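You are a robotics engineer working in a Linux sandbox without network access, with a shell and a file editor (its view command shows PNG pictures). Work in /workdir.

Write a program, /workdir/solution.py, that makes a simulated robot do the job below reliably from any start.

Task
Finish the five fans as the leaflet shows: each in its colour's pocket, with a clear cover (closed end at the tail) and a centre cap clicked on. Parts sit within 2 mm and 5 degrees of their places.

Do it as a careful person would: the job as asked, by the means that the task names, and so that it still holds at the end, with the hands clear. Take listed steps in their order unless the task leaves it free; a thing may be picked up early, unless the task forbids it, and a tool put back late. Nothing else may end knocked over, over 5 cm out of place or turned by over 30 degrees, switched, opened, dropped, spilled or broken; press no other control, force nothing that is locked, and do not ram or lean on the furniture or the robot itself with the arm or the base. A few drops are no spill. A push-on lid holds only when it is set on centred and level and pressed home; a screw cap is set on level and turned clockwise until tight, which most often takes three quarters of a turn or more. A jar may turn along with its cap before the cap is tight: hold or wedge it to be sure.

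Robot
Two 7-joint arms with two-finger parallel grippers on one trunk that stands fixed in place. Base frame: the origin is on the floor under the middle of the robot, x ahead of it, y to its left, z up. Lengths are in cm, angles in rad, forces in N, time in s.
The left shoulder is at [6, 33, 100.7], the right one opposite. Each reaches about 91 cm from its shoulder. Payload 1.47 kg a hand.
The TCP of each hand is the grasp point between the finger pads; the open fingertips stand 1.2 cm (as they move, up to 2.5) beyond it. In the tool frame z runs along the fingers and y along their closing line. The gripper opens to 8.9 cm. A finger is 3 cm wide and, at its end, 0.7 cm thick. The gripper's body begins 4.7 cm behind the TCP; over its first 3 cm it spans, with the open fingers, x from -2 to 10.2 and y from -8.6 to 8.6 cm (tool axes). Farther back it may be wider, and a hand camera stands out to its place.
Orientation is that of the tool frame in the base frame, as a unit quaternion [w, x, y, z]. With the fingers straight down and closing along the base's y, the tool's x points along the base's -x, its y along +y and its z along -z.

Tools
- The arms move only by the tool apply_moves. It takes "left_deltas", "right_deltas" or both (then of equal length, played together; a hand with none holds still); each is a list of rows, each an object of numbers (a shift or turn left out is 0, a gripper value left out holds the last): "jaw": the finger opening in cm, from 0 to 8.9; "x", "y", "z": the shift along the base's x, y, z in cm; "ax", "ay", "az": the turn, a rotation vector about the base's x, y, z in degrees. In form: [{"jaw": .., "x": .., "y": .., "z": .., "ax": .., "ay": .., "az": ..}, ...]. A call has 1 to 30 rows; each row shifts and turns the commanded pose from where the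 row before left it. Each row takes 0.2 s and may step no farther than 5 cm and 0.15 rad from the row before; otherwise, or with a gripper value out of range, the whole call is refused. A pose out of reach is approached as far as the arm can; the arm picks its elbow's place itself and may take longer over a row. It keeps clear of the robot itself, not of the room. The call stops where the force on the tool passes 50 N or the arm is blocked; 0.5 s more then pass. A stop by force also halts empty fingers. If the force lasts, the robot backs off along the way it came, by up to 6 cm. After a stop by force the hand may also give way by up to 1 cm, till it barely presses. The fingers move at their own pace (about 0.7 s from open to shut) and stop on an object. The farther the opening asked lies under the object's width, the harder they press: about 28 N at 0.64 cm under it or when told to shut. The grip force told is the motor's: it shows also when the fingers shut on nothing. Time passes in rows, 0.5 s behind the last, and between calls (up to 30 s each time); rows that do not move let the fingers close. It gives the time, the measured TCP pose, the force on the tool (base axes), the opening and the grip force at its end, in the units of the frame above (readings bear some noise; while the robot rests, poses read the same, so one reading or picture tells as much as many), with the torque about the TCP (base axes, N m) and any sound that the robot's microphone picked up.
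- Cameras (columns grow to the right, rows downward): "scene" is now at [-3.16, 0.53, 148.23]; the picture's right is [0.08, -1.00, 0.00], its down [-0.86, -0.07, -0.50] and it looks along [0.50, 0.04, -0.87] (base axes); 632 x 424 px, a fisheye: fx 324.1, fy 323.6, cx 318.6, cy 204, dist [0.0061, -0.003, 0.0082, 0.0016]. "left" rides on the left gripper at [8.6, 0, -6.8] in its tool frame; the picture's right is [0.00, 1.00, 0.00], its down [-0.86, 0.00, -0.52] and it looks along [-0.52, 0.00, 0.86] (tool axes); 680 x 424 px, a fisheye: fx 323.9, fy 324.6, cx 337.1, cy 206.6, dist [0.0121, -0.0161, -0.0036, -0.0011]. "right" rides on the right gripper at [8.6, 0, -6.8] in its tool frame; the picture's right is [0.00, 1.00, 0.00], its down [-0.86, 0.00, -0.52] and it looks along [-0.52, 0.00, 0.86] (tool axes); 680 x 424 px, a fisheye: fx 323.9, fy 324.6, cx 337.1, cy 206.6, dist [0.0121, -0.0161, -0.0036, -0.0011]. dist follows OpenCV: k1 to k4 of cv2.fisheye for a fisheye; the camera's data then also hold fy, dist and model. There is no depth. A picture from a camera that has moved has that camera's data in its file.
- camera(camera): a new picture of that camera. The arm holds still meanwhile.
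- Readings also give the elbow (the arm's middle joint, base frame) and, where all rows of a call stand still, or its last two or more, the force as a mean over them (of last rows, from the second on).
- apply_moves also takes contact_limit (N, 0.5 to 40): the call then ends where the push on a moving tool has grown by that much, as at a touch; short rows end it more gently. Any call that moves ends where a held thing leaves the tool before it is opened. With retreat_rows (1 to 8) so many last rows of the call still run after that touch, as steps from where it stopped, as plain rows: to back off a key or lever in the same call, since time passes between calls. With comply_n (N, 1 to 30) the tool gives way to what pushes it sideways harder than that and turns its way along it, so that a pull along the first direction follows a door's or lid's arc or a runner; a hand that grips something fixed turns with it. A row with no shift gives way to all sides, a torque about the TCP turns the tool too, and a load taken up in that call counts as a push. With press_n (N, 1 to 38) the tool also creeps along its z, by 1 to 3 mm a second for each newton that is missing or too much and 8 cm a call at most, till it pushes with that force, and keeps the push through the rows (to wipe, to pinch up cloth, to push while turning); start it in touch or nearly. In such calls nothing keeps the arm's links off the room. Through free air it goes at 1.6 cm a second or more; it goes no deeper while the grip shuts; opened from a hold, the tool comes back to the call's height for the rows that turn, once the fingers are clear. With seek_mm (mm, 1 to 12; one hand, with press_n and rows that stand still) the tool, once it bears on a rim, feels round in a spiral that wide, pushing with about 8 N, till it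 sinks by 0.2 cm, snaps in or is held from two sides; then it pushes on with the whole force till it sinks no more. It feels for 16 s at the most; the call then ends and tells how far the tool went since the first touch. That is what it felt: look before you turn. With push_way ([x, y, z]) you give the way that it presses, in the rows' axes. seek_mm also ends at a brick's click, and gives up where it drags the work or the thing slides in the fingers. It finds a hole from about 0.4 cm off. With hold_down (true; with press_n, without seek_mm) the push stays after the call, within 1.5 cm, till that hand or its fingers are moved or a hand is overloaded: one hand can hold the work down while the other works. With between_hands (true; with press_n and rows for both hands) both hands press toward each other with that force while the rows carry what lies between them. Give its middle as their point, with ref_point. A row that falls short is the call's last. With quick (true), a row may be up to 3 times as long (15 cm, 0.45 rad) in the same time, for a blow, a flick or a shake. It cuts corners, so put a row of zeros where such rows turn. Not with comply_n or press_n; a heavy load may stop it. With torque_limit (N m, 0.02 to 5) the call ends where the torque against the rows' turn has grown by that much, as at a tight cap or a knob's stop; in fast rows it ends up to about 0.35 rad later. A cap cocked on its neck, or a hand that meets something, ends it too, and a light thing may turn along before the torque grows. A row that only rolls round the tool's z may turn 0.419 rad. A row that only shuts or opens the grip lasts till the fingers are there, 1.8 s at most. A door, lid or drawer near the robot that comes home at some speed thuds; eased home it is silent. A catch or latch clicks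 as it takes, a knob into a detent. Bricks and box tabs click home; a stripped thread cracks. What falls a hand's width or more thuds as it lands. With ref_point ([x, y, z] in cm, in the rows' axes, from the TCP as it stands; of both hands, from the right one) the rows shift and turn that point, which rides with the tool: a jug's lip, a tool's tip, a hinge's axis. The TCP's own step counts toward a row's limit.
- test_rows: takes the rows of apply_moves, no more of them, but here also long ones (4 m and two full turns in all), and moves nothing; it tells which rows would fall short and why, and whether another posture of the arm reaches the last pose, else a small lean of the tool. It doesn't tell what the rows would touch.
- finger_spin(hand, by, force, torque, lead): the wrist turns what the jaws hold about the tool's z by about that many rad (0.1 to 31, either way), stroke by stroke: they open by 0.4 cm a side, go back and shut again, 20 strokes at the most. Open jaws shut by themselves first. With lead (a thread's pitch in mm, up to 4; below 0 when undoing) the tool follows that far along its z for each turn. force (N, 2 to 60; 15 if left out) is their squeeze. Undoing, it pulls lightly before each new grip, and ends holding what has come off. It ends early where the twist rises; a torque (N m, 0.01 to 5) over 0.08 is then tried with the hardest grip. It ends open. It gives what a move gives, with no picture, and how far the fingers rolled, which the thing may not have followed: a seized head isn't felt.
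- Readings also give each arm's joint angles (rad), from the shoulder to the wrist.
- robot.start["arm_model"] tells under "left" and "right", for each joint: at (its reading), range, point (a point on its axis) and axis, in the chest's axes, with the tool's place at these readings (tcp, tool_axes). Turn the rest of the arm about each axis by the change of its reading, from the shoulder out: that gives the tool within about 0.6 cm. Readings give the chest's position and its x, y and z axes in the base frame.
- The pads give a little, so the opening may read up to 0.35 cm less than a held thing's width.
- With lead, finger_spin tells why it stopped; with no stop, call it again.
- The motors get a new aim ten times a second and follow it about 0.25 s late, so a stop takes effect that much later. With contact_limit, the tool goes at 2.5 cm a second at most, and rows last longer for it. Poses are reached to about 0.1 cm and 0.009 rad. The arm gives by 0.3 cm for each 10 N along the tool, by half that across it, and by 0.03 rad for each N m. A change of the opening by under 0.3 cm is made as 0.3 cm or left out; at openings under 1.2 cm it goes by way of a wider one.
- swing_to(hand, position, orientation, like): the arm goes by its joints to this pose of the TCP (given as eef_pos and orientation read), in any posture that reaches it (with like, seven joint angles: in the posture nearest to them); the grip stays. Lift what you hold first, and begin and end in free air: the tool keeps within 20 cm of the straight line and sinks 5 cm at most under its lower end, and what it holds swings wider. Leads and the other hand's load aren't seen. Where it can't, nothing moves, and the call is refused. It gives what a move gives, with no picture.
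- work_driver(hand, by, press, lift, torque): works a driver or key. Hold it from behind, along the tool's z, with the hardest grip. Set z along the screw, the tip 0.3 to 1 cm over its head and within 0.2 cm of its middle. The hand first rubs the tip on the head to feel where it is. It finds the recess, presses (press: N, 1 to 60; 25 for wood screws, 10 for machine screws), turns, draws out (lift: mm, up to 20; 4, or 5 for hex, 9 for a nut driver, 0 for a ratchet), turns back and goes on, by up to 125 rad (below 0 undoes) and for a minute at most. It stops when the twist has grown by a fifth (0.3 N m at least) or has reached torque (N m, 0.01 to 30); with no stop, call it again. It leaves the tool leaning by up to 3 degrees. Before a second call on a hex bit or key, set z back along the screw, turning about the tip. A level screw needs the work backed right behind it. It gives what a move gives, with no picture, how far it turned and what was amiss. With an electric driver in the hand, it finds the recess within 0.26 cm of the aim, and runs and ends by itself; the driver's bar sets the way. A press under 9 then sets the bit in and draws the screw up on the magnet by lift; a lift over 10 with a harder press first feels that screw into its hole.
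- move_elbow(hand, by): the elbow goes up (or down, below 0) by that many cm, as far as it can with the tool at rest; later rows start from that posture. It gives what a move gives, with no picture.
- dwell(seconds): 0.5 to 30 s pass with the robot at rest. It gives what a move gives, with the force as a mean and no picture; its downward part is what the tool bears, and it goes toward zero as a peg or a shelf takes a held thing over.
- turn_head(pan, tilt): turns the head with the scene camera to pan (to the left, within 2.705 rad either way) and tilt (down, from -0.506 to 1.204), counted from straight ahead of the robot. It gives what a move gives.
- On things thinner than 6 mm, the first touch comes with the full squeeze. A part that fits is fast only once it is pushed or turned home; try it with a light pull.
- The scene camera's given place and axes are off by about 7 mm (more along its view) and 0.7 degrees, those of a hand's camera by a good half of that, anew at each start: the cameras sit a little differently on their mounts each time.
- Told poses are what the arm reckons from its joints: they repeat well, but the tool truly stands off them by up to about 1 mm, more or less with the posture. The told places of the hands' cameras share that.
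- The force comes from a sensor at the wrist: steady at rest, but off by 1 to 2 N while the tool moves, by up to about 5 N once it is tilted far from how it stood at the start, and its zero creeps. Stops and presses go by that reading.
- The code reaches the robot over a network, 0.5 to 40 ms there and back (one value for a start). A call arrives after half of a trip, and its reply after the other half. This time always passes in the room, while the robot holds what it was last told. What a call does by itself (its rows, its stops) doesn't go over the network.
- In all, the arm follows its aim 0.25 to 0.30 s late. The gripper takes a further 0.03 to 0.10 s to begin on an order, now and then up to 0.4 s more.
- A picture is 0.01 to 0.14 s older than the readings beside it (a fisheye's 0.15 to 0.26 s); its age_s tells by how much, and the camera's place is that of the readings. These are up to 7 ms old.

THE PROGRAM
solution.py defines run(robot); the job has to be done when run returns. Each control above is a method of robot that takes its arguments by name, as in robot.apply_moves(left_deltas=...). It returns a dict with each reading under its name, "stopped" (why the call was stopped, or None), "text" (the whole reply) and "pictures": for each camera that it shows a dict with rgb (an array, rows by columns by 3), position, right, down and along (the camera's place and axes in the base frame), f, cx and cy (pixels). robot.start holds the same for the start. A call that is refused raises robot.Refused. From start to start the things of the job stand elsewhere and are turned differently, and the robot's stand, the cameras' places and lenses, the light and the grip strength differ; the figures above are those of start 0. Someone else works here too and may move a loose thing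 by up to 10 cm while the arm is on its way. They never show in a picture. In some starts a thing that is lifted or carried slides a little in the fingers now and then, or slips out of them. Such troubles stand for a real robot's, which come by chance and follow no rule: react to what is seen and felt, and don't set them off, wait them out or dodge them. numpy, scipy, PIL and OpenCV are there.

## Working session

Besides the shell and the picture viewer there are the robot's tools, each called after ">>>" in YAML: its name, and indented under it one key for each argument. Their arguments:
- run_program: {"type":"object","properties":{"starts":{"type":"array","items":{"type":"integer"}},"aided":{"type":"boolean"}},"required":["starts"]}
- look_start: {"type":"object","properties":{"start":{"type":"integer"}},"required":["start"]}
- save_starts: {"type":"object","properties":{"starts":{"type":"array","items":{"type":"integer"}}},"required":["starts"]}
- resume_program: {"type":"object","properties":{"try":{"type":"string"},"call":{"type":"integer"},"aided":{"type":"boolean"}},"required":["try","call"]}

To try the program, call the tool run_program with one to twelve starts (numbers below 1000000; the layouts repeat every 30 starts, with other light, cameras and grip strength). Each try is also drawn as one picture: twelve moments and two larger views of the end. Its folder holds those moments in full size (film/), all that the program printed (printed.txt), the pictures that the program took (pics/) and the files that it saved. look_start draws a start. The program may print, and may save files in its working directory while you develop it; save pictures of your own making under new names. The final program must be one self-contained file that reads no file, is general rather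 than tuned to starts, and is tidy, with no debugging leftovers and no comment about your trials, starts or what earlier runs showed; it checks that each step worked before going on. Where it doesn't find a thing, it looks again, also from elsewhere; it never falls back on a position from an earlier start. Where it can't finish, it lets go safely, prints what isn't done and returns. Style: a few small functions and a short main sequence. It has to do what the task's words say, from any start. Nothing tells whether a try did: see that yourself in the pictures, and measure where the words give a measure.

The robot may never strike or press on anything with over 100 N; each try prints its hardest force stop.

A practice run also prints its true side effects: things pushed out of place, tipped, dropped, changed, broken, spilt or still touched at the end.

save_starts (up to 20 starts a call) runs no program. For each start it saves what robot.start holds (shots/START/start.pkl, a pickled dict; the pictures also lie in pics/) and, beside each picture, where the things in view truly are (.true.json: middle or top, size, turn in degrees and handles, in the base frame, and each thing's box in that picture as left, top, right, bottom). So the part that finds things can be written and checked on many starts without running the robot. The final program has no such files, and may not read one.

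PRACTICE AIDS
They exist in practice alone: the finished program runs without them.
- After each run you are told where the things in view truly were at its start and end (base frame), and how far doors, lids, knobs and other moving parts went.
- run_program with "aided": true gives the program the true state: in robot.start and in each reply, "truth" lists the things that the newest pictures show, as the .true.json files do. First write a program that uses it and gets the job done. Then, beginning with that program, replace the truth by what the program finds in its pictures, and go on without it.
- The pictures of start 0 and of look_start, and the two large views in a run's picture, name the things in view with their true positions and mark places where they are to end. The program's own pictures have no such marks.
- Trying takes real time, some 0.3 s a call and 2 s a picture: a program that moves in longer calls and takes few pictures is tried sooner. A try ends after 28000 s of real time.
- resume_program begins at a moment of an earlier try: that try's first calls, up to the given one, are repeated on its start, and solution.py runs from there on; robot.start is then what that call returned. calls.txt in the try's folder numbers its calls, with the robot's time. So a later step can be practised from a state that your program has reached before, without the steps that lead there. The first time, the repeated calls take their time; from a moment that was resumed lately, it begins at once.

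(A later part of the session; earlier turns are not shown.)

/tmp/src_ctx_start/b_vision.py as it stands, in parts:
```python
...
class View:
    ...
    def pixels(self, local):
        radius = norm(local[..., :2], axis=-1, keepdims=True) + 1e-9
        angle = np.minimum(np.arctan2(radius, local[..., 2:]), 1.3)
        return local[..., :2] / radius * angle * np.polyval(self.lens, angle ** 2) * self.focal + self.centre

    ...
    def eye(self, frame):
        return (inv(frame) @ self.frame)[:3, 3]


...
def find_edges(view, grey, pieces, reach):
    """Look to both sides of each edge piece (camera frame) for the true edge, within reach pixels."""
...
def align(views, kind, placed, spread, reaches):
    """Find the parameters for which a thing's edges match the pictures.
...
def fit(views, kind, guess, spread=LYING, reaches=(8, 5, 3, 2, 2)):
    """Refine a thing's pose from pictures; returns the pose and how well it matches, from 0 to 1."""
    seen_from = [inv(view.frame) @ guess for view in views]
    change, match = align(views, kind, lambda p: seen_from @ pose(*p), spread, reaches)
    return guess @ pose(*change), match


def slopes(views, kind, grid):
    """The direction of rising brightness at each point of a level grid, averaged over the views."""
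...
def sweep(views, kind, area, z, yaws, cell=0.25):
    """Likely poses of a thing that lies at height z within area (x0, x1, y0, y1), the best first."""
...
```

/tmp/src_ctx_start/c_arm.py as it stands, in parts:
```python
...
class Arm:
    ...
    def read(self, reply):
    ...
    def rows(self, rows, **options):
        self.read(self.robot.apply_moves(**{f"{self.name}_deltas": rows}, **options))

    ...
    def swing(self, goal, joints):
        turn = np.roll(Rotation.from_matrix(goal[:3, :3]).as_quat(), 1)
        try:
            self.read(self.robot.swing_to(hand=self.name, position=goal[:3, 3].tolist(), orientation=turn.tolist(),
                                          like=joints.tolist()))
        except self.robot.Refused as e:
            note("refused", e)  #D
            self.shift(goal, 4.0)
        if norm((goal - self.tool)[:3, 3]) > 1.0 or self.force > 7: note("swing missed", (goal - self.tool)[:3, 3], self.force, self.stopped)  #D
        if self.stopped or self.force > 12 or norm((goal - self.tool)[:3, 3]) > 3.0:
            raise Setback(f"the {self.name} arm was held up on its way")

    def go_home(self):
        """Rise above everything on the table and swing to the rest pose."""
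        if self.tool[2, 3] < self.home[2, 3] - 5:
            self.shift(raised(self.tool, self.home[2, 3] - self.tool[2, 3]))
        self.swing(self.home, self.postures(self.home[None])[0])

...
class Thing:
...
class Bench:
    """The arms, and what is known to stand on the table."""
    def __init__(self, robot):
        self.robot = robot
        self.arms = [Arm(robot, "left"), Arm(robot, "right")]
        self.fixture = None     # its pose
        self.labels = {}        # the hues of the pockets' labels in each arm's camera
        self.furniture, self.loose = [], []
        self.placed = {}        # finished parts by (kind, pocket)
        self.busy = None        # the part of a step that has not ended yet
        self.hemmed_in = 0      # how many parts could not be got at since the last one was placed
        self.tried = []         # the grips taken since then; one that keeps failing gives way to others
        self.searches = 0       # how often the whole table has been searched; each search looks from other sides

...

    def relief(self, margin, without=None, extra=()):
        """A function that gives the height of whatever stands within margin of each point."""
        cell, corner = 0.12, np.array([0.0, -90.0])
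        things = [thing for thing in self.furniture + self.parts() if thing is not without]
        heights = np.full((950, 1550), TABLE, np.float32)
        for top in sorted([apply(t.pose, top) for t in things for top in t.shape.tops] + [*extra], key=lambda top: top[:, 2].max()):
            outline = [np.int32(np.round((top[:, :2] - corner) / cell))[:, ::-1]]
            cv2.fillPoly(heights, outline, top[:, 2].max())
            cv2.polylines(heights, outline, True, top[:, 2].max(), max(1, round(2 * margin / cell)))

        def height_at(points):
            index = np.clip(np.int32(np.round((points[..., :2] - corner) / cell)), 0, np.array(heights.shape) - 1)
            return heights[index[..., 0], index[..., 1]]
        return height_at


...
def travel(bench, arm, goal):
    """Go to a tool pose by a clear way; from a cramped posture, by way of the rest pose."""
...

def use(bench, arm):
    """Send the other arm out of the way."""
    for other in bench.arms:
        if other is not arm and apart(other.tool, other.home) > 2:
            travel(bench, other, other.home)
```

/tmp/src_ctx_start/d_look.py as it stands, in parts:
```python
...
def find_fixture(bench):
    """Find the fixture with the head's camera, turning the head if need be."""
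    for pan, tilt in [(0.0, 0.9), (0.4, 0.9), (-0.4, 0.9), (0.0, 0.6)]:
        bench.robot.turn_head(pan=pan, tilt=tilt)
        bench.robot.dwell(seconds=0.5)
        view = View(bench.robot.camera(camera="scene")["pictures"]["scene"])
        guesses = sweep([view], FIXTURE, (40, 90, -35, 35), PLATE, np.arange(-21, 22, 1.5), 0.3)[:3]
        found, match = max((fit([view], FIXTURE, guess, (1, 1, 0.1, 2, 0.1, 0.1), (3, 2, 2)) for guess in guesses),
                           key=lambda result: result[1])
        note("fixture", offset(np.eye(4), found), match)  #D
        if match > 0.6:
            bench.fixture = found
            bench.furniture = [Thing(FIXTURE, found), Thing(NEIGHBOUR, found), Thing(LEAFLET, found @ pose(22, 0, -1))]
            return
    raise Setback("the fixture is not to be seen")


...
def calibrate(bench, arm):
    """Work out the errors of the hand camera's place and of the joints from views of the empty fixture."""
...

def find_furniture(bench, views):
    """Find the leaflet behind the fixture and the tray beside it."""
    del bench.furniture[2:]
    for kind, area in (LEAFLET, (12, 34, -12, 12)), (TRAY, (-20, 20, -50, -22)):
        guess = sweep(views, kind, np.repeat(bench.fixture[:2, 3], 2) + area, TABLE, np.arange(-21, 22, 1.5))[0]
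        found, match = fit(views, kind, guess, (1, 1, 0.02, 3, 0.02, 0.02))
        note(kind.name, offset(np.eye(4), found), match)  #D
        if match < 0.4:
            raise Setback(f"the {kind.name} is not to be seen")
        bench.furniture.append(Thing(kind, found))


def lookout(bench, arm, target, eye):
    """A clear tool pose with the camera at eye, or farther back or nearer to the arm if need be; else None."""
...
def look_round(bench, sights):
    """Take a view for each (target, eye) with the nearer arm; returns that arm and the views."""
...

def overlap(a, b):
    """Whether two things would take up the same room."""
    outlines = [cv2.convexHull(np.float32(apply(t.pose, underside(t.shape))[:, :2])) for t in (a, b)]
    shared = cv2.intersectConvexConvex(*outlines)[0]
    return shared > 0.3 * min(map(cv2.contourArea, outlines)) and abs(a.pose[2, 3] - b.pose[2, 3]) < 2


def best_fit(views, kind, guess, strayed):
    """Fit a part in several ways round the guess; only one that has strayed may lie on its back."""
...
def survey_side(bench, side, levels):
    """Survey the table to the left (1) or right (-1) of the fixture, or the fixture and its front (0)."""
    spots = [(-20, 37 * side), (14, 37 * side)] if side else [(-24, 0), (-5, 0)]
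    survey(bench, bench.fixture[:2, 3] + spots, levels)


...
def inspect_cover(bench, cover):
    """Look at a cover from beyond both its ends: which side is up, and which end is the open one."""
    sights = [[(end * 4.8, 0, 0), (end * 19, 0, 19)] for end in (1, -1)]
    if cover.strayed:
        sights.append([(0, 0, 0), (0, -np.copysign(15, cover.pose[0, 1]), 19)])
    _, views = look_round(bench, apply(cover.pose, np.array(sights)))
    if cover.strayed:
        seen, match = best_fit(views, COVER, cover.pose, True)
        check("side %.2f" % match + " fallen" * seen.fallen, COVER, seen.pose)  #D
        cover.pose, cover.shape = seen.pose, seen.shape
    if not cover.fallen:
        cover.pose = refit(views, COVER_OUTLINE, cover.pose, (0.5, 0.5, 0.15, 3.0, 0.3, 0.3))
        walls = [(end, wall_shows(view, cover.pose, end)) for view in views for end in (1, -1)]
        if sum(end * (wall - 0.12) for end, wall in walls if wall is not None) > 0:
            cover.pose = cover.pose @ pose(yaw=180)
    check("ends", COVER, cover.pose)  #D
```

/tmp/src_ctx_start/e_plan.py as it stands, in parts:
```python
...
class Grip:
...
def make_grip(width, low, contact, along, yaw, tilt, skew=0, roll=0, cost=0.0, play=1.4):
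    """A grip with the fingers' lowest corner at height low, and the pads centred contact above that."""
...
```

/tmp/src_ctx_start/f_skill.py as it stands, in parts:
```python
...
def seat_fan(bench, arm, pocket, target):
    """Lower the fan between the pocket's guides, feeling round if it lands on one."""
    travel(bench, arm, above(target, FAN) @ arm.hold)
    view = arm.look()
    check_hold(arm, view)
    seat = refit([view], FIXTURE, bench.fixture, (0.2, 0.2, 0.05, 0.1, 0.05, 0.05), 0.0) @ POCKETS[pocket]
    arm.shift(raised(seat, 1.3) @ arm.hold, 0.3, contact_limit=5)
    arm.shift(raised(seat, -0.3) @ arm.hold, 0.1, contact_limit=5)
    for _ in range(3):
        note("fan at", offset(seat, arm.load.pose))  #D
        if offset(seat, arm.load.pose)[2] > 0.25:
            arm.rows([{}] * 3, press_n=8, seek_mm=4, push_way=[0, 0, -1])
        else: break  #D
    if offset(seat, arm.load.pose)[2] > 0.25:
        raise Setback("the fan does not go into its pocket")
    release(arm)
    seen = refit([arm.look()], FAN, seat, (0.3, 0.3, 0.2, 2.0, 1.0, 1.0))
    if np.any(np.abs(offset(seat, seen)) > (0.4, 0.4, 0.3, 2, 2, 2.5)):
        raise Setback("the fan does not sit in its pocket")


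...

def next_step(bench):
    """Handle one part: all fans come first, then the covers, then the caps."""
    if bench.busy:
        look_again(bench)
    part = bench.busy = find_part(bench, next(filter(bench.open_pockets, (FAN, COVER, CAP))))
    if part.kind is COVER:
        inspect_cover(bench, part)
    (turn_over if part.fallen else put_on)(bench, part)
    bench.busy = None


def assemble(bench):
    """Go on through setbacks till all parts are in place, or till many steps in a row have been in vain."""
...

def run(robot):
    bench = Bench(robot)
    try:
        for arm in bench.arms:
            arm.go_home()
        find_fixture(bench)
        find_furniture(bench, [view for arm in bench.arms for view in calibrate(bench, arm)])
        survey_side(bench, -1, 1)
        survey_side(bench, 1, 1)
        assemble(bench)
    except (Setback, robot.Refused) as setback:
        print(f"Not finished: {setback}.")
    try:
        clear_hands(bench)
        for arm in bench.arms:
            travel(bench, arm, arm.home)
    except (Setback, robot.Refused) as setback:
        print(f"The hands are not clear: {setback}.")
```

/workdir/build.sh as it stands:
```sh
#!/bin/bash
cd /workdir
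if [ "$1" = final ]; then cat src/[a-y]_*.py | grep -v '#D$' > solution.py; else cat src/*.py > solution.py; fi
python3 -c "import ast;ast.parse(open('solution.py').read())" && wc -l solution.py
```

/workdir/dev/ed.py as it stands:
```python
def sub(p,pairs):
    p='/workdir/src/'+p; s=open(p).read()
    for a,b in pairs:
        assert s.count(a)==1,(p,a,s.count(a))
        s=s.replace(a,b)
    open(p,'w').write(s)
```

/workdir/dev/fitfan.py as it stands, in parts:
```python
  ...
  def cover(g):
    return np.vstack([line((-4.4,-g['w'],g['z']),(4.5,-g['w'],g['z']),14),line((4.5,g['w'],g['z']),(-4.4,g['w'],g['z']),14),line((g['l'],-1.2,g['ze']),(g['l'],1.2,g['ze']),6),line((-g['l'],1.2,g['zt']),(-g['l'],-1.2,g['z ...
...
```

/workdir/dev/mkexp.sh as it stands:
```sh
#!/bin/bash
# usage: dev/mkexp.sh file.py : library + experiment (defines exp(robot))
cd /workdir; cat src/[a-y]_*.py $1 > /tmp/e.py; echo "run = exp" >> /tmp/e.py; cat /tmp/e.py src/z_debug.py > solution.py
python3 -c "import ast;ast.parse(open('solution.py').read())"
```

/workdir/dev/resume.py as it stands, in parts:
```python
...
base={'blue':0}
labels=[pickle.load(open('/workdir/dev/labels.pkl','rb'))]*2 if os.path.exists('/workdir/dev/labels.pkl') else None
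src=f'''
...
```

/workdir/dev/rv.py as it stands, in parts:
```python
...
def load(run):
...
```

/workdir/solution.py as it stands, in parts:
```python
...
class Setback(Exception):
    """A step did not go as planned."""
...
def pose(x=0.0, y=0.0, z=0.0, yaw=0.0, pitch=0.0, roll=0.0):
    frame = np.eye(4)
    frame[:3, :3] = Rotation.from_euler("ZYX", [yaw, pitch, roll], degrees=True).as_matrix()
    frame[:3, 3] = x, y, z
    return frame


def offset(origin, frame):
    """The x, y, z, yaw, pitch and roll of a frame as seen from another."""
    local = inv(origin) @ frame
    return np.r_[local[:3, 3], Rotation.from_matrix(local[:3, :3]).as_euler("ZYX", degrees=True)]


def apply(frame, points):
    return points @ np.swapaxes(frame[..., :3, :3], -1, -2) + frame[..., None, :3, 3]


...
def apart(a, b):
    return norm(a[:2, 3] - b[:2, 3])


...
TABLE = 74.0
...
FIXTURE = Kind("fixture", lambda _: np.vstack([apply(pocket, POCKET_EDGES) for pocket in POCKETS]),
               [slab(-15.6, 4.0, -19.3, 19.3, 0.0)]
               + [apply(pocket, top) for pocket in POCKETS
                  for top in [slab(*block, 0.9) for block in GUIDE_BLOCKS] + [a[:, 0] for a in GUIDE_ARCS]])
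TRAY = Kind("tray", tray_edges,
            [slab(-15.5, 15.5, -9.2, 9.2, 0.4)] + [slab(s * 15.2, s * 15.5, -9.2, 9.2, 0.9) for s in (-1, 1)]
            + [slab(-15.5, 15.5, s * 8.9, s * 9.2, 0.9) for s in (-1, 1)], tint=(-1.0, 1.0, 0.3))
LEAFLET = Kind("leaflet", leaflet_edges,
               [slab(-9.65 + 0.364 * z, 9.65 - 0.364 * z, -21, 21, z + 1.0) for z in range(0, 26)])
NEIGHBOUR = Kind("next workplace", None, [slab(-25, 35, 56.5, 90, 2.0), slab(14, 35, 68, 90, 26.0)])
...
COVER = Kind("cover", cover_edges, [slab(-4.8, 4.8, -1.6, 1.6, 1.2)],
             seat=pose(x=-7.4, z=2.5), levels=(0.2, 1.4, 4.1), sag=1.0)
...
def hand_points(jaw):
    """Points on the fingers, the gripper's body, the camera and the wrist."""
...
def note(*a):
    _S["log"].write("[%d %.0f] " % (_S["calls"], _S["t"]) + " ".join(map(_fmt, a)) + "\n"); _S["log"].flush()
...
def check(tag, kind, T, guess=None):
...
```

```bash
cd /workdir; cat dev/plantest.py | head -70; ls runs; ls shots | tr '\n' ' '
```

```text
import sys,pickle,time; sys.path.insert(0,'dev')
exec(open('solution.py').read()); _S['log']=open('/dev/null','w')
from lay import layout
FY={}
class R: pass
def mkbench(s):
    r=R(); r.start=pickle.load(open(f'shots/{s}/start.pkl','rb')); b=Bench(r)
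    v=View(r.start['pictures']['scene']); g=sweep([v],FIXTURE,(55,75,-15,20),PLATE,np.arange(-3,3.1,1.5),.3)[0]
    x=63.3 if g[0,3]<65.8 else 68.3; y=round((g[1,3]-2)/5)*5+2; F=pose(x,y,75); b.fixture=F
    T=layout(s); tr=[t for t in T if 'tray' in t['name']]; lf=[t for t in T if 'finishing' in t['name']]
    if tr: tray=pose(*tr[0]['centre'][:2],74,tr[0]['yaw']+90)
    else: tray=fit([v],TRAY,sweep([v],TRAY,(x-12,x+12,y-45,y-25),74,np.arange(-6,6.1,1.5))[0],(1,1,.02,3,.02,.02),(3,2))[0]; tray=pose(x-2,y-32.2,74) if apart(tray,pose(x-2,y-32.2))<2.2 else tray
    leaf=pose(*lf[0]['centre'][:2],74,lf[0]['yaw']+90) if lf else F@pose(22.4,0,-1)
    b.furniture=[Thing(FIXTURE,F),Thing(NEIGHBOUR,F),Thing(LEAFLET,leaf),Thing(TRAY,tray)]
    for k,P,t in map(_tpose,T):
        if k and (k is not CAP or 'centre' in t['name']): b.loose.append(Thing(k,P))
    for a in b.arms: a.tool=a.home; a.joints=a.postures(a.tool[None])[0]
    return b
if __name__=='__main__':
  for s in map(int,sys.argv[1:]):
    b=mkbench(s); t0=time.time(); out=[]; rng=np.random.default_rng(s)
    import os
    if os.environ.get('NOISE'):
        for t in b.loose: t.pose=t.pose@pose(*np.random.default_rng().normal(0,[.15,.15,.05,.7,.1,.1]))
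    fans=sorted([t for t in b.loose if t.kind is FAN],key=lambda t:-t.pose[0,3])
    for t,p in zip(fans,[0,2,4,3,1]): t.pocket=p
    for kind in FAN,COVER,CAP:
        for _ in range(12):
            parts=[p for p in b.loose if p.kind is kind]
            if not parts: break
            pockets=[n for n in range(5) if (kind,n) not in b.placed and (kind is FAN or (FAN,n) in b.placed)]
            if not pockets: break
            part=min(parts,key=lambda p:p.pose[0,3])
            try: pks=pockets if part.pocket is None else [part.pocket]; m=plan(b,part,[b.seat(kind,p) for p in pks],[g for g in grips(kind) if g.fine]); pk=None if m.number is None else pks[m.number]
            except Setback as e: out.append('FAIL %s'%e); b.loose.remove(part); continue
            o=offset(np.eye(4),m.grip.approach@DOWNWARD); h=offset(np.eye(4),m.grip.hold@DOWNWARD); sk=offset(m.grip.hold@pose(),m.grip.approach)
            sk=offset(np.eye(4),m.grip.approach@inv(m.grip.hold))
            out.append(f"{m.arm.name[0].upper()}{'>' if pk is None else pk}t{-h[4]:.0f}"+(f"s{sk[3]:.0f}" if abs(sk[3])>1 else '')+(f"r{sk[5]:.0f}" if abs(sk[5])>1 else '')+('H' if m.grip.width>4 else ''))
            if not route(b,m.arm,m.arm.home,raised(m.source@m.grip.approach,7 if kind is FAN else 3.5)): out.append('NOROUTE')
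            part.pose=m.target
            if pk is not None: b.loose.remove(part); b.placed[kind,pk]=part
        out.append('|')
    print(s,b.fixture[:2,3],' '.join(out),'%.0fs'%(time.time()-t0),flush=True)
002_start1
004_start0
005_start0
006_start0
007_start0
008_start0
009_start0
010_start1
010_start12
010_start15
010_start17
010_start20
010_start26
010_start28
010_start3
010_start7
010_start8
011_start0
012_start0
013_start0
014_start0
015_start0
016_start0
017_start0
018_start0
019_start0
019_start13
019_start3
019_start7
020_start7
021_start31
021_start37
021_start41
021_start56
022_start31
023_start31
023_start37
023_start40
023_start41
023_start46
023_start52
023_start54
023_start56
024_start37
025_start40
026_start40
027_start62
027_start64
027_start65
027_start66
027_start68
027_start69
027_start72
027_start74
027_start75
027_start77
027_start78
027_start79
028_start103
028_start79
028_start80
028_start81
028_start83
028_start85
028_start87
028_start88
028_start89
028_start90
028_start91
028_start93
029_start90
030_start90
031_start91
032_start91
0 1 10 11 12 13 14 15 16 17 18 19 2 20 21 22 23 24 25 26 27 28 29 3 4 5 6 7 8 9 
```

```bash
cd /workdir; for k in fixture calibrated leaflet tray; do echo -n "$k: "; grep -h "\] $k " runs/02[378]*/notes.txt | awk '{print $NF}' | sort -n | tr '\n' ' ' | cut -c1-200; echo; done; grep -h SETBACK runs/02[78]*/notes.txt | cut -d']' -f2 | sed 's/ at \[.*//' | sort | uniq -c | sort -rn; ls runs/028_start79; cat runs/028_start79/printed.txt
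```

```text
fixture: 0.85 0.89 0.90 0.91 0.92 0.92 0.92 0.93 0.93 0.93 0.94 0.95 0.95 0.97 0.97 0.98 0.98 0.98 0.98 0.99 0.99 0.99 0.99 0.99 0.99 0.99 0.99 0.99 0.99 0.99 1.00 1.00 

calibrated: 0.85 0.92 0.94 0.94 0.94 0.94 0.95 0.95 0.95 0.95 0.95 0.95 0.95 0.95 0.95 0.95 0.95 0.95 0.95 0.95 0.95 0.96 0.96 0.96 0.96 0.96 0.96 0.96 0.96 0.96 0.96 0.96 0.96 0.96 0.96 0.96 0.96 0.96 0.96 0.96 

leaflet: 0.76 0.77 0.78 0.79 0.80 0.80 0.81 0.81 0.82 0.82 0.83 0.83 0.84 0.84 0.84 0.84 0.84 0.84 0.84 0.84 0.85 0.85 0.85 0.85 0.85 0.85 0.85 0.85 0.86 0.86 0.86 0.87 

tray: 0.72 0.73 0.81 0.82 0.87 0.89 0.90 0.91 0.91 0.91 0.92 0.94 0.94 0.94 0.95 0.96 0.96 0.97 0.97 0.97 0.97 0.97 0.97 0.97 0.98 0.98 0.98 0.98 0.99 0.99 0.99 1.00 

     22  SETBACK no fan is to be seen
     15  SETBACK the part slipped out of the fingers
     12  SETBACK no hand can fetch the cover
     10  SETBACK no cap is to be seen
      4  SETBACK the fan is not where it should be
      3  SETBACK the cover is not where it should be
      2  SETBACK the fingers did not close on the cap
      2  SETBACK no hand can fetch the cap
      1  SETBACK the fingers did not close on the cover
      1  SETBACK the cover does not lie down
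calls.txt
dbg.pkl
film.png
notes.txt
printed.txt
solution.py
Setback: the fan is not where it should be.
Setback: the cover is not where it should be.
```

```bash
cd /workdir; (NOISE=1 timeout 560 python3 dev/plantest.py 27 0 1 2 3 4 5 6 7 8 9 10 11 12 13 > /tmp/p1.txt 2>&1 &) ; NOISE=1 timeout 560 python3 dev/plantest.py 14 15 16 17 18 19 20 21 22 23 24 25 26 28 29 > /tmp/p2.txt 2>&1; sleep 15; cat /tmp/p1.txt /tmp/p2.txt | cut -c1-220
```

```text
27 [63.3  2. ] L1t10 L3t10 L4t-0 L2t10 L0t10 | R0t10 R1t10 R2t10 R3t10 R4t10 | R0t20 R1t10 R2t10 R3t10 R4t10 | 5s
0 [63.3  7. ] L1t10 L3t10 L4t-0 L2t10 L0t10 | R0t20 R1t10 R2t10 R3t10 R>t10r5 L4t10 | L0t10 R1t20 R2t10 R3t10 R4t30 | 5s
1 [63.3 12. ] L1t10 L3t10 L4t10 L2t10 L>t30H L0t10 | L0t10 R1t10 R2t10 R3t10 R>t20s-30 L4t10 | L0t10 R1t20 FAIL no hand can fetch the cap at [ 69. -31.] R2t10 R3t10 | 5s
2 [63.3 -3. ] R1t10 L3t10 L4t10 L2t10 L0t10 | L0t10 R1t10 R2t10 R3t10 R4t10 | R0t10 R1t10 R2t10 R3t10 R4t20 | 4s
3 [68.3  2. ] L1t10 L3t10 L4t10 L>t10H L2t10 L0t10 | R0t20 R1t10 R2t10 R3t10 R>t50s-30 R4t10 | R0t30 R1t20 R2t10 R3t10 R4t20 | 5s
4 [63.3  2. ] R1t10 L3t10 L4t10 L>t10H L2t10 L0t10 | L0t10 R1t10 R2t10 R3t10 R4t10 | L0t20 R1t10 R2t10 R3t10 R4t10 | 5s
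5 [68.3  7. ] L1t10 L3t10 L4t10 L2t10 L0t20 | L0t-0 R1t10 R2t10 R3t10 R4t10 | L0t30 R1t30 R2t10 R3t10 R4t10 | 4s
6 [68.3 -3. ] L1t10 L3t10 L>t10H L4t20 L2t10 L>t20H L0t10 | R0t10 R1t10 R2t10 R3t10 R>t40 R4t10 | R0t20 R1t20 R2t10 R3t10 R4t10 | 5s
7 [68.3  2. ] L1t10 L3t10 L4t10 L2t10 L>t57s30 L0t10 | R0t20 R1t10 R2t10 R3t10 R>t50 R4t10 | L0t20 R1t20 R2t10 R3t10 R4t10 | 5s
8 [63.3 -8. ] R1t10 L3t10 L4t20 L2t10 L0t10 | R0t10 R1t10 R2t10 R3t10 R4t20 | R0t10 R1t10 R2t10 R3t10 R4t10 | 4s
9 [68.3  2. ] L1t10 L3t10 L4t10 L2t10 L0t10 | R0t20 R1t10 R2t10 R3t10 R4t10 | L0t10 R1t20 R2t10 R3t10 R4t10 | 4s
10 [68.3 -3. ] L1t10 L3t10 L4t20 L2t10 L>t40H L0t10 | R0t20 R1t10 R2t10 R3t10 R4t-0 | R0t20 R1t10 R2t10 R3t10 R4t30 | 4s
11 [68.3  2. ] L1t10 L3t10 L4t10 L>t10H L2t10 L0t10 | R0t20 R1t10 R2t10 R3t10 R>t20s-30 R4t10 | R0t30 R1t20 R2t10 R3t10 R>t57 R4t10 | 6s
12 [68.3  2. ] L1t10 L3t10 L4t10 L2t10 L>t40H L0t10 | R0t20 R1t10 R2t10 R3t10 R>t10r-5 R4t10 | L0t10 R1t20 R2t10 R3t10 R4t20 | 5s
13 [63.3 -3. ] L1t10 L3t10 L>t10 L4t10 L2t10 L>t20H L0t10 | R0t10 R1t10 R2t10 R3t10 R4t10 | R0t10 R1t20 R2t10 R3t10 R>t57 R4t10 | 7s
14 [63.3  7. ] L1t10 L3t10 L4t10 L2t10 L0t10 | R0t20 R1t10 R2t10 R3t10 R>t50s-15 R4t10 | L0t20 R1t20 R2t10 R3t10 R4t30 | 7s
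15 [68.3  2. ] L1t10 L3t10 L4t10 L>t10H L2t10 L0t10 | R0t20 R1t10 R2t10 R3t10 R>t50 R4t10 | R0t30 R1t20 R2t10 R3t10 R4t10 | 5s
16 [68.3  2. ] L1t10 L3t10 L>t10H L4t10 L2t10 L>t20H L0t10 | R0t20 R1t10 R2t10 R3t10 R>t10r-5 R4t10 | R0t30 R1t20 R2t10 R3t10 R>t50 R4t10 | 7s
17 [68.3 -3. ] L1t10 L3t10 L4t20 L>t20H L2t10 L0t10 | R0t10 R1t10 R2t10 R3t10 R>t10r-5 R4t10 | R0t20 R1t10 R2t10 R3t10 R4t30 | 6s
18 [63.3  7. ] L1t10 L3t10 L>t10 L4t10 L2t10 L0t30 | L0t-0 R1t10 R2t10 R3t10 R>t10r5 L4t10 | L0t10 R1t20 R2t10 R3t10 R4t10 | 7s
19 [68.3  2. ] L1t10 L3t10 L>t10 L4t10 L2t10 L0t20 | R0t20 R1t10 R2t10 R3t10 | R0t30 R1t20 R2t10 R3t10 R4t20 | 4s
20 [68.3 12. ] L1t10 L3t10 L4t10 L2t10 L0t10 | L0t-0 R1t20 R2t10 R3t10 R>t10r-5 L4t10 | L0t10 R1t30 L2t20 R3t10 R4t20 | 5s
21 [63.3  7. ] L1t10 L3t10 L4t10 L2t10 L0t10 | R0t20 R1t10 R2t10 R3t10 R4t10 | L0t10 R1t20 R2t10 R3t10 R4t10 | 5s
22 [68.3  2. ] L1t10 L3t10 L4t10 L>t10H L2t10 L0t10 | R0t20 R1t10 R2t10 R3t10 R>t10s15 R4t10 | L0t10 R1t20 R2t10 R3t10 R4t10 | 5s
23 [63.3 12. ] L1t10 L3t10 L4t10 L2t10 L0t10 | L0t10 R1t10 R2t10 R3t10 R4t30 | L0t10 R1t20 R2t10 R3t10 R4t30 | 4s
24 [63.3  7. ] L1t10 L3t10 L4t10 L2t10 L0t10 | L0t10 R>t10r5 L1t10 R2t10 R3t10 R4t10 | L0t10 R1t20 R2t10 R3t10 R4t20 | 5s
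25 [68.3 12. ] L1t10 L3t10 L4t20 L2t10 L0t20 | L0t-0 R1t20 R2t10 R3t10 R>t10r-5 L4t10 | L0t10 L1t30 R2t20 R3t10 R4t10 | 4s
26 [63.3 -8. ] R1t10 L3t10 L4t20 L2t10 L>t30H L0t10 | R0t10 R1t10 R2t10 R3t10 R4t10 | R0t10 R1t10 R2t10 R3t10 R4t10 | 4s
28 [68.3  2. ] L1t10 L3t10 L4t10 L2t-0 L0t20 | L0t10 R1t10 R2t10 R3t10 R>t10s-15 R4t10 | L0t10 R1t20 R2t10 R3t10 R4t30 | 4s
29 [63.3  2. ] L1t10 L3t10 L4t10 L2t10 L0t10 | L0t10 R1t10 R2t10 R3t10 R4t10 | R0t30 R1t10 R2t10 R3t10 R4t30 | 4s
```

```bash
cd /workdir; cat dev/ed.py; ./build.sh final; awk 'length>120 {print FILENAME": "FNR": "length}' src/[a-y]_*.py | while IFS=: read f n l; do sed -n "${n# }p" $f | grep -v '#D$' | sed "s|^|$f:$n:|"; done; python3 -m pyflakes solution.py 2>&1 | head
```

```text
def sub(p,pairs):
    p='/workdir/src/'+p; s=open(p).read()
    for a,b in pairs:
        assert s.count(a)==1,(p,a,s.count(a))
        s=s.replace(a,b)
    open(p,'w').write(s)
1253 solution.py
src/b_vision.py: 70:        edges = [find_edges(*seen, apply(frame, shape), reach) for *seen, frame, shape in zip(views, greys, frames, shapes)]
src/b_vision.py: 74:            at = [view.pixels(apply(frame, shape[:, 0])) for view, frame, shape in zip(views, placed(parameters), shapes)]
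src/b_vision.py: 116:    maps = {h: slopes(views, kind, np.stack(np.meshgrid(xs, ys, z + h, indexing="ij"), -1)[:, :, 0]) for h in set(heights)}
src/c_arm.py: 21:        self.twists[:, :3, :3], self.twists[:, :3, 3] = np.cross(np.eye(3), self.axes[:, None]), np.cross(self.pivots, self.axes)
src/c_arm.py: 72:        good = np.all((joints > self.limits[0]) & (joints < self.limits[1]), 1) & (norm(tools - tool, axis=(1, 2)) < 0.15)
src/c_arm.py: 88:        return np.nan_to_num(3 * np.maximum(1.3 - joints[:, 3], 0) ** 2 + 0.3 * norm(joints[:, [2, 4]], axis=1), nan=np.inf)
src/c_arm.py: 95:        move = np.r_[(goal - self.tool)[:3, 3], Rotation.from_matrix((goal @ inv(self.tool))[:3, :3]).as_rotvec(degrees=True)]
src/c_arm.py: 177:        for top in sorted([apply(t.pose, top) for t in things for top in t.shape.tops] + [*extra], key=lambda top: top[:, 2].max()):
src/d_look.py: 58:    best, match = align(views, FIXTURE, adopt, [0.5] * 6 + [1, 1, 0.02, 2, 0.02, 0.02] + [1] * 7, (14, 10, 6, 4, 3, 2, 1.5, 1.5))
src/e_plan.py: 27:    return Grip(pose(along) @ hand, approach, width, opening, np.vstack([hand_points(opening), hand_points(width + 0.3)]),
src/e_plan.py: 28:                cost + abs(tilt - 10) / 30 + abs(skew) / 12 + abs(roll) / 3 + 1.4 - play, cost == yaw == skew == roll == 0 and tilt <= 30)
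src/e_plan.py: 60:        return [make_grip(3.2, 0.22, 0.55, along, yaw, tilt) for along, yaw in [(-3, 0), (3, 180)] for tilt in (40, 50, 57)]
src/e_plan.py: 135:        return [spot @ pose(z=0.042 * lean, roll=-lean * np.sign(lie[1, 2])) @ inv(lie) for lean in (0, 12, 24) for spot in spots]
python3.13: No module named pyflakes
```

```bash
cd /workdir; cat > /tmp/e1.py <<'EOF'
import sys; sys.path.insert(0,'/workdir/dev')
from ed import sub
sub('b_vision.py',[
("""        edges = [find_edges(*seen, apply(frame, shape), reach) for *seen, frame, shape in zip(views, greys, frames, shapes)]
""","""        edges = [find_edges(view, grey, apply(frame, shape), reach)
                 for view, grey, frame, shape in zip(views, greys, frames, shapes)]
"""),
("""            at = [view.pixels(apply(frame, shape[:, 0])) for view, frame, shape in zip(views, placed(parameters), shapes)]
""","""            at = [view.pixels(apply(frame, shape[:, 0]))
                  for view, frame, shape in zip(views, placed(parameters), shapes)]
"""),
("""    maps = {h: slopes(views, kind, np.stack(np.meshgrid(xs, ys, z + h, indexing="ij"), -1)[:, :, 0]) for h in set(heights)}
""","""    maps = {h: slopes(views, kind, np.stack(np.meshgrid(xs, ys, z + h, indexing="ij"), -1)[:, :, 0])
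            for h in set(heights)}
"""),
])
sub('c_arm.py',[
("""        self.twists[:, :3, :3], self.twists[:, :3, 3] = np.cross(np.eye(3), self.axes[:, None]), np.cross(self.pivots, self.axes)
""","""        self.twists[:, :3, :3] = np.cross(np.eye(3), self.axes[:, None])
        self.twists[:, :3, 3] = np.cross(self.pivots, self.axes)
"""),
("""        good = np.all((joints > self.limits[0]) & (joints < self.limits[1]), 1) & (norm(tools - tool, axis=(1, 2)) < 0.15)
        return np.where(good[:, None], joints, np.nan)
""","""        allowed = np.all((joints > self.limits[0]) & (joints < self.limits[1]), 1)
        return np.where((allowed & (norm(tools - tool, axis=(1, 2)) < 0.15))[:, None], joints, np.nan)
"""),
("""        return np.nan_to_num(3 * np.maximum(1.3 - joints[:, 3], 0) ** 2 + 0.3 * norm(joints[:, [2, 4]], axis=1), nan=np.inf)
""","""        straight, twisted = np.maximum(1.3 - joints[:, 3], 0), norm(joints[:, [2, 4]], axis=1)
        return np.nan_to_num(3 * straight ** 2 + 0.3 * twisted, nan=np.inf)
"""),
("""        move = np.r_[(goal - self.tool)[:3, 3], Rotation.from_matrix((goal @ inv(self.tool))[:3, :3]).as_rotvec(degrees=True)]
""","""        turn = Rotation.from_matrix((goal @ inv(self.tool))[:3, :3]).as_rotvec(degrees=True)
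        move = np.r_[(goal - self.tool)[:3, 3], turn]
"""),
("""        except self.robot.Refused as e:
            note("refused", e)  #D
""","""        except self.robot.Refused:
            note("refused")  #D
"""),
("def relief(self, margin, without=None, extra=()):","def relief(self, margin, without=None):"),
("""        for top in sorted([apply(t.pose, top) for t in things for top in t.shape.tops] + [*extra], key=lambda top: top[:, 2].max()):
""","""        tops = [apply(thing.pose, top) for thing in things for top in thing.shape.tops]
        for top in sorted(tops, key=lambda top: top[:, 2].max()):
"""),
])
sub('d_look.py',[
("""    best, match = align(views, FIXTURE, adopt, [0.5] * 6 + [1, 1, 0.02, 2, 0.02, 0.02] + [1] * 7, (14, 10, 6, 4, 3, 2, 1.5, 1.5))
""","""    spread = [0.5] * 6 + [1, 1, 0.02, 2, 0.02, 0.02] + [1] * 7
    best, match = align(views, FIXTURE, adopt, spread, (14, 10, 6, 4, 3, 2, 1.5, 1.5))
"""),
("""    use(bench, arm)
    views, joints = [], []
""","""    use(bench, arm)
    arm.mount, views, joints = np.eye(4), [], []
"""),
("""def find_furniture(bench, views):
    \"\"\"Find the leaflet behind the fixture and the tray beside it.\"\"\"
    del bench.furniture[2:]
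    for kind, area in (LEAFLET, (12, 34, -12, 12)), (TRAY, (-20, 20, -50, -22)):
        guess = sweep(views, kind, np.repeat(bench.fixture[:2, 3], 2) + area, TABLE, np.arange(-21, 22, 1.5))[0]
        found, match = fit(views, kind, guess, (1, 1, 0.02, 3, 0.02, 0.02))
        note(kind.name, offset(np.eye(4), found), match)  #D
        if match < 0.4:
            raise Setback(f"the {kind.name} is not to be seen")
        bench.furniture.append(Thing(kind, found))


""",""),
("""def overlap(a, b):
""","""def find_furniture(bench, views, kind, area):
    \"\"\"Find a large thing within an area round the fixture; if these views don't show it, look from other sides.\"\"\"
    area = np.repeat(bench.fixture[:2, 3], 2) + area
    middle = np.r_[area[:2].mean(), area[2:].mean(), TABLE]
    for side in (0, 1, -1):
        if side:
            _, views = look_round(bench, [(middle, middle + (-28, side * y, 32)) for y in (0, 12, 24)])
            area = area + (-5, 5, -5, 5)
        guess = sweep(views, kind, area, TABLE, np.arange(-21, 22, 1.5))[0]
        found, match = fit(views, kind, guess, (1, 1, 0.02, 3, 0.02, 0.02))
        note(kind.name, offset(np.eye(4), found), match)  #D
        if match > 0.4:
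            return Thing(kind, found)
    raise Setback(f"the {kind.name} is not to be seen")


def overlap(a, b):
"""),
("""            bench.furniture = [Thing(FIXTURE, found), Thing(NEIGHBOUR, found), Thing(LEAFLET, found @ pose(22, 0, -1))]
""","""            bench.furniture = [Thing(FIXTURE, found), Thing(NEIGHBOUR, found), Thing(LEAFLET, found @ pose(22, 0, -1))]
"""),
("""    \"\"\"Find the fixture with the head's camera, turning the head if need be.\"\"\"
""","""    \"\"\"Find the fixture with the head's camera; the room behind it is kept clear of till the leaflet is found.\"\"\"
"""),
])
sub('e_plan.py',[
("""    return Grip(pose(along) @ hand, approach, width, opening, np.vstack([hand_points(opening), hand_points(width + 0.3)]),
                cost + abs(tilt - 10) / 30 + abs(skew) / 12 + abs(roll) / 3 + 1.4 - play, cost == yaw == skew == roll == 0 and tilt <= 30)
""","""    points = np.vstack([hand_points(opening), hand_points(width + 0.3)])
    fine = cost == yaw == skew == roll == 0 and tilt <= 30
    cost += abs(tilt - 10) / 30 + abs(skew) / 12 + abs(roll) / 3 + 1.4 - play
    return Grip(pose(along) @ hand, approach, width, opening, points, cost, fine)
"""),
("""        return [make_grip(3.2, 0.22, 0.55, along, yaw, tilt) for along, yaw in [(-3, 0), (3, 180)] for tilt in (40, 50, 57)]
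""","""        return [make_grip(3.2, 0.22, 0.55, along, yaw, tilt)
                for along, yaw in [(-3, 0), (3, 180)] for tilt in (40, 50, 57)]
"""),
("""        return [spot @ pose(z=0.042 * lean, roll=-lean * np.sign(lie[1, 2])) @ inv(lie) for lean in (0, 12, 24) for spot in spots]
""","""        return [spot @ pose(z=0.042 * lean, roll=-lean * np.sign(lie[1, 2])) @ inv(lie)
                for lean in (0, 12, 24) for spot in spots]
"""),
])
sub('f_skill.py',[
("""        if offset(seat, arm.load.pose)[2] > 0.25:
            arm.rows([{}] * 3, press_n=8, seek_mm=4, push_way=[0, 0, -1])
        else: break  #D
""","""        if offset(seat, arm.load.pose)[2] < 0.25:
            break
        arm.rows([{}] * 3, press_n=8, seek_mm=4, push_way=[0, 0, -1])
"""),
("""def run(robot):
    bench = Bench(robot)
    try:
        for arm in bench.arms:
            arm.go_home()
        find_fixture(bench)
        find_furniture(bench, [view for arm in bench.arms for view in calibrate(bench, arm)])
        survey_side(bench, -1, 1)
        survey_side(bench, 1, 1)
        assemble(bench)
""","""def run(robot):
    bench = Bench(robot)
    try:
        assemble(bench)
"""),
("""def next_step(bench):
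    \"\"\"Handle one part: all fans come first, then the covers, then the caps.\"\"\"
    if bench.busy:
""","""def get_bearings(bench):
    \"\"\"Find the fixture, calibrate the hand cameras on it, and find what stands and lies round it.\"\"\"
    for arm in bench.arms:
        arm.go_home()
    find_fixture(bench)
    views = [view for arm in bench.arms for view in calibrate(bench, arm)]
    bench.furniture[2] = find_furniture(bench, views, LEAFLET, (12, 34, -12, 12))
    bench.furniture.append(find_furniture(bench, views, TRAY, (-20, 20, -50, -22)))
    survey_side(bench, -1, 1)
    survey_side(bench, 1, 1)
    bench.known = True


def next_step(bench):
    \"\"\"Handle one part: all fans come first, then the covers, then the caps.\"\"\"
    if not bench.known:
        get_bearings(bench)
    if bench.busy:
"""),
])
sub('c_arm.py',[
("""        self.fixture = None     # its pose
""","""        self.known = False      # whether the first look round is complete
        self.fixture = None     # its pose
"""),
])
EOF
python3 /tmp/e1.py; ./build.sh final; awk 'length>120' solution.py; cat > dev/unused.py <<'EOF'
import ast,collections
t=ast.parse(open('solution.py').read())
defs=set(); uses=collections.Counter()
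for n in ast.walk(t):
    if isinstance(n,(ast.FunctionDef,ast.ClassDef)): defs.add(n.name)
    elif isinstance(n,ast.Name):
        if isinstance(n.ctx,ast.Store): defs.add(n.id)
        else: uses[n.id]+=1
    elif isinstance(n,ast.Attribute):
        if isinstance(n.ctx,ast.Store): defs.add(n.attr)
        else: uses[n.attr]+=1
    elif isinstance(n,ast.alias): defs.add(n.asname or n.name)
print('unused',[d for d in defs if not uses[d]])
import builtins
args={a.arg for n in ast.walk(t) if isinstance(n,ast.arguments) for a in n.args+n.kwonlyargs+([n.vararg] if n.vararg else [])+([n.kwarg] if n.kwarg else [])}|{n.name for n in ast.walk(t) if isinstance(n,ast.ExceptHandler)}
print('undefined',{n.id for n in ast.walk(t) if isinstance(n,ast.Name) and n.id not in defs|args and not hasattr(builtins,n.id)})
for f in ast.walk(t):
    if isinstance(f,ast.FunctionDef):
        st={n.id for n in ast.walk(f) if isinstance(n,ast.Name) and isinstance(n.ctx,ast.Store)}|{a.arg for a in f.args.args}
        ld={n.id for n in ast.walk(f) if isinstance(n,ast.Name) and isinstance(n.ctx,ast.Load)}
        if st-ld-{'_','self'}: print(f.name,st-ld)
EOF
python3 dev/unused.py
```

```text
1280 solution.py
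unused ['run', '__init__', '_', 'score']
undefined set()
sweep {'score'}
inspect_cover {'match', '_'}
```

```bash
cd /workdir; cat > /tmp/e2.py <<'EOF'
import sys,re; sys.path.insert(0,'/workdir/dev')
from ed import sub
sub('d_look.py',[
("""        seen, match = best_fit(views, COVER, cover.pose, True)
        check("side %.2f" % match + " fallen" * seen.fallen, COVER, seen.pose)  #D
""","""        seen, _ = best_fit(views, COVER, cover.pose, True)
        check("side %.2f" % _ + " fallen" * seen.fallen, COVER, seen.pose)  #D
""")])
sub('c_arm.py',[
("""def use(bench, arm):
    \"\"\"Send the other arm out of the way.\"\"\"
    for other in bench.arms:
        if other is not arm and apart(other.tool, other.home) > 2:
            travel(bench, other, other.home)
""","""def park(bench, but=None):
    \"\"\"Send the arms to their rest poses, all but the one that is about to work.\"\"\"
    for arm in bench.arms:
        if arm is not but and norm((arm.tool - arm.home)[:3, 3]) > 2:
            travel(bench, arm, arm.home)
""")])
sub('f_skill.py',[("""        for arm in bench.arms:
            travel(bench, arm, arm.home)
""","""        park(bench)
""")])
for f in 'd_look.py','f_skill.py':
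    p='/workdir/src/'+f; s=open(p).read(); s=s.replace("use(bench, arm)","park(bench, but=arm)"); open(p,'w').write(s)
EOF
python3 /tmp/e2.py; ./build.sh final; python3 dev/unused.py; grep -n "use(" solution.py dev/resume.py dev/plantest.py; tail -62 solution.py; cat dev/resume.py
```

```text
1279 solution.py
unused ['_', '__init__', 'run', 'score']
undefined set()
sweep {'score'}
    move = plan(bench, part, seats, [grip for grip in grips(kind) if grip.fine])
    take(bench, part, move)
    if move.number is None:
        set_down(bench, move.arm, move.target)
    else:
        pocket = pockets[move.number]
        {FAN: seat_fan, COVER: click_cover, CAP: click_cap}[kind](bench, move.arm, pocket, move.target)
        bench.placed[kind, pocket] = Thing(kind, seats[move.number])
        bench.hemmed_in, bench.tried = 0, []


def get_bearings(bench):
    """Find the fixture, calibrate the hand cameras on it, and find what stands and lies round it."""
    for arm in bench.arms:
        arm.go_home()
    find_fixture(bench)
    views = [view for arm in bench.arms for view in calibrate(bench, arm)]
    bench.furniture[2] = find_furniture(bench, views, LEAFLET, (12, 34, -12, 12))
    bench.furniture.append(find_furniture(bench, views, TRAY, (-20, 20, -50, -22)))
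    survey_side(bench, -1, 1)
    survey_side(bench, 1, 1)
    bench.known = True


def next_step(bench):
    """Handle one part: all fans come first, then the covers, then the caps."""
    if not bench.known:
        get_bearings(bench)
    if bench.busy:
        look_again(bench)
    part = bench.busy = find_part(bench, next(filter(bench.open_pockets, (FAN, COVER, CAP))))
    if part.kind is COVER:
        inspect_cover(bench, part)
    (turn_over if part.fallen else put_on)(bench, part)
    bench.busy = None


def assemble(bench):
    """Go on through setbacks till all parts are in place, or till many steps in a row have been in vain."""
    done, in_vain = 0, 0
    while any(map(bench.open_pockets, (FAN, COVER, CAP))):
        try:
            next_step(bench)
        except (Setback, bench.robot.Refused) as setback:
            print(f"Setback: {setback}.")
        done, in_vain = max(done, len(bench.placed)), 0 if len(bench.placed) > done else in_vain + 1
        if in_vain > 11:
            raise Setback(", ".join(f"{len(bench.open_pockets(kind))} {kind.name}s" for kind in (FAN, COVER, CAP))
                          + " are not in place")


def run(robot):
    bench = Bench(robot)
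    try:
        assemble(bench)
    except (Setback, robot.Refused) as setback:
        print(f"Not finished: {setback}.")
    try:
        clear_hands(bench)
        park(bench)
    except (Setback, robot.Refused) as setback:
        print(f"The hands are not clear: {setback}.")
# usage: python3 dev/resume.py RUN CALL [x y] : builds solution.py that goes on from that call with the bench state of the notes
import subprocess; subprocess.run(['/workdir/build.sh'])
import sys,re,pickle,subprocess,numpy as np,os
run,call=sys.argv[1],int(sys.argv[2]); L=open(f'/workdir/runs/{run}/notes.txt').read().split('\n')
L=[l for l in L if l.startswith('[') and int(l[1:].split()[0])<=call]
lists=lambda l:[eval(x) for x in re.findall(r'\[[-0-9., e]*\]',l.split('] ',1)[1])]
cal=[lists(l) for l in L if ' calibrated ' in l]; leaf=[lists(l)[0] for l in L if ' leaflet ' in l][-1]; tray=[lists(l)[0] for l in L if ' tray ' in l][-1]
placed=[(l.split()[3],int(l.split()[4])) for l in L if ' PLACED ' in l]
D=pickle.load(open(f'/workdir/runs/{run}/dbg.pkl','rb'))
base={'blue':0}
labels=[pickle.load(open('/workdir/dev/labels.pkl','rb'))]*2 if os.path.exists('/workdir/dev/labels.pkl') else None
src=f'''
def exp(robot):
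    bench = Bench(robot)
    for arm, (m, F, z) in zip(bench.arms, {cal}):
        arm.mount, arm.zeros, bench.fixture = pose(*m), np.radians(z), pose(*F)
        bench.labels[arm] = np.array({labels}[bench.arms.index(arm)])
    bench.furniture = [Thing(FIXTURE, bench.fixture), Thing(NEIGHBOUR, bench.fixture), Thing(LEAFLET, pose(*{leaf})), Thing(TRAY, pose(*{tray}))]
    for k, n in {placed}:
        k = dict(fan=FAN, cover=COVER, cap=CAP)[k]; bench.placed[k, n] = Thing(k, bench.seat(k, n))
    {"bench.busy = Thing(CAP, pose(%s, %s, 74))" % tuple(sys.argv[3:5]) if len(sys.argv)>3 else ""}
    {os.environ.get("EXTRA","")}
    try: assemble(bench)
    except Setback as e: print(e)
    clear_hands(bench)
    for arm in bench.arms: travel(bench, arm, arm.home)
'''
open('/tmp/x.py','w').write(src); subprocess.run(['/workdir/dev/mkexp.sh','/tmp/x.py'])
```

```bash
cd /workdir; sed -i 's/    bench = Bench(robot)$/    bench = Bench(robot); bench.known = True/' dev/resume.py; ./build.sh final; cp solution.py /workdir/dev/final_v1.py
```

```text
1279 solution.py
```

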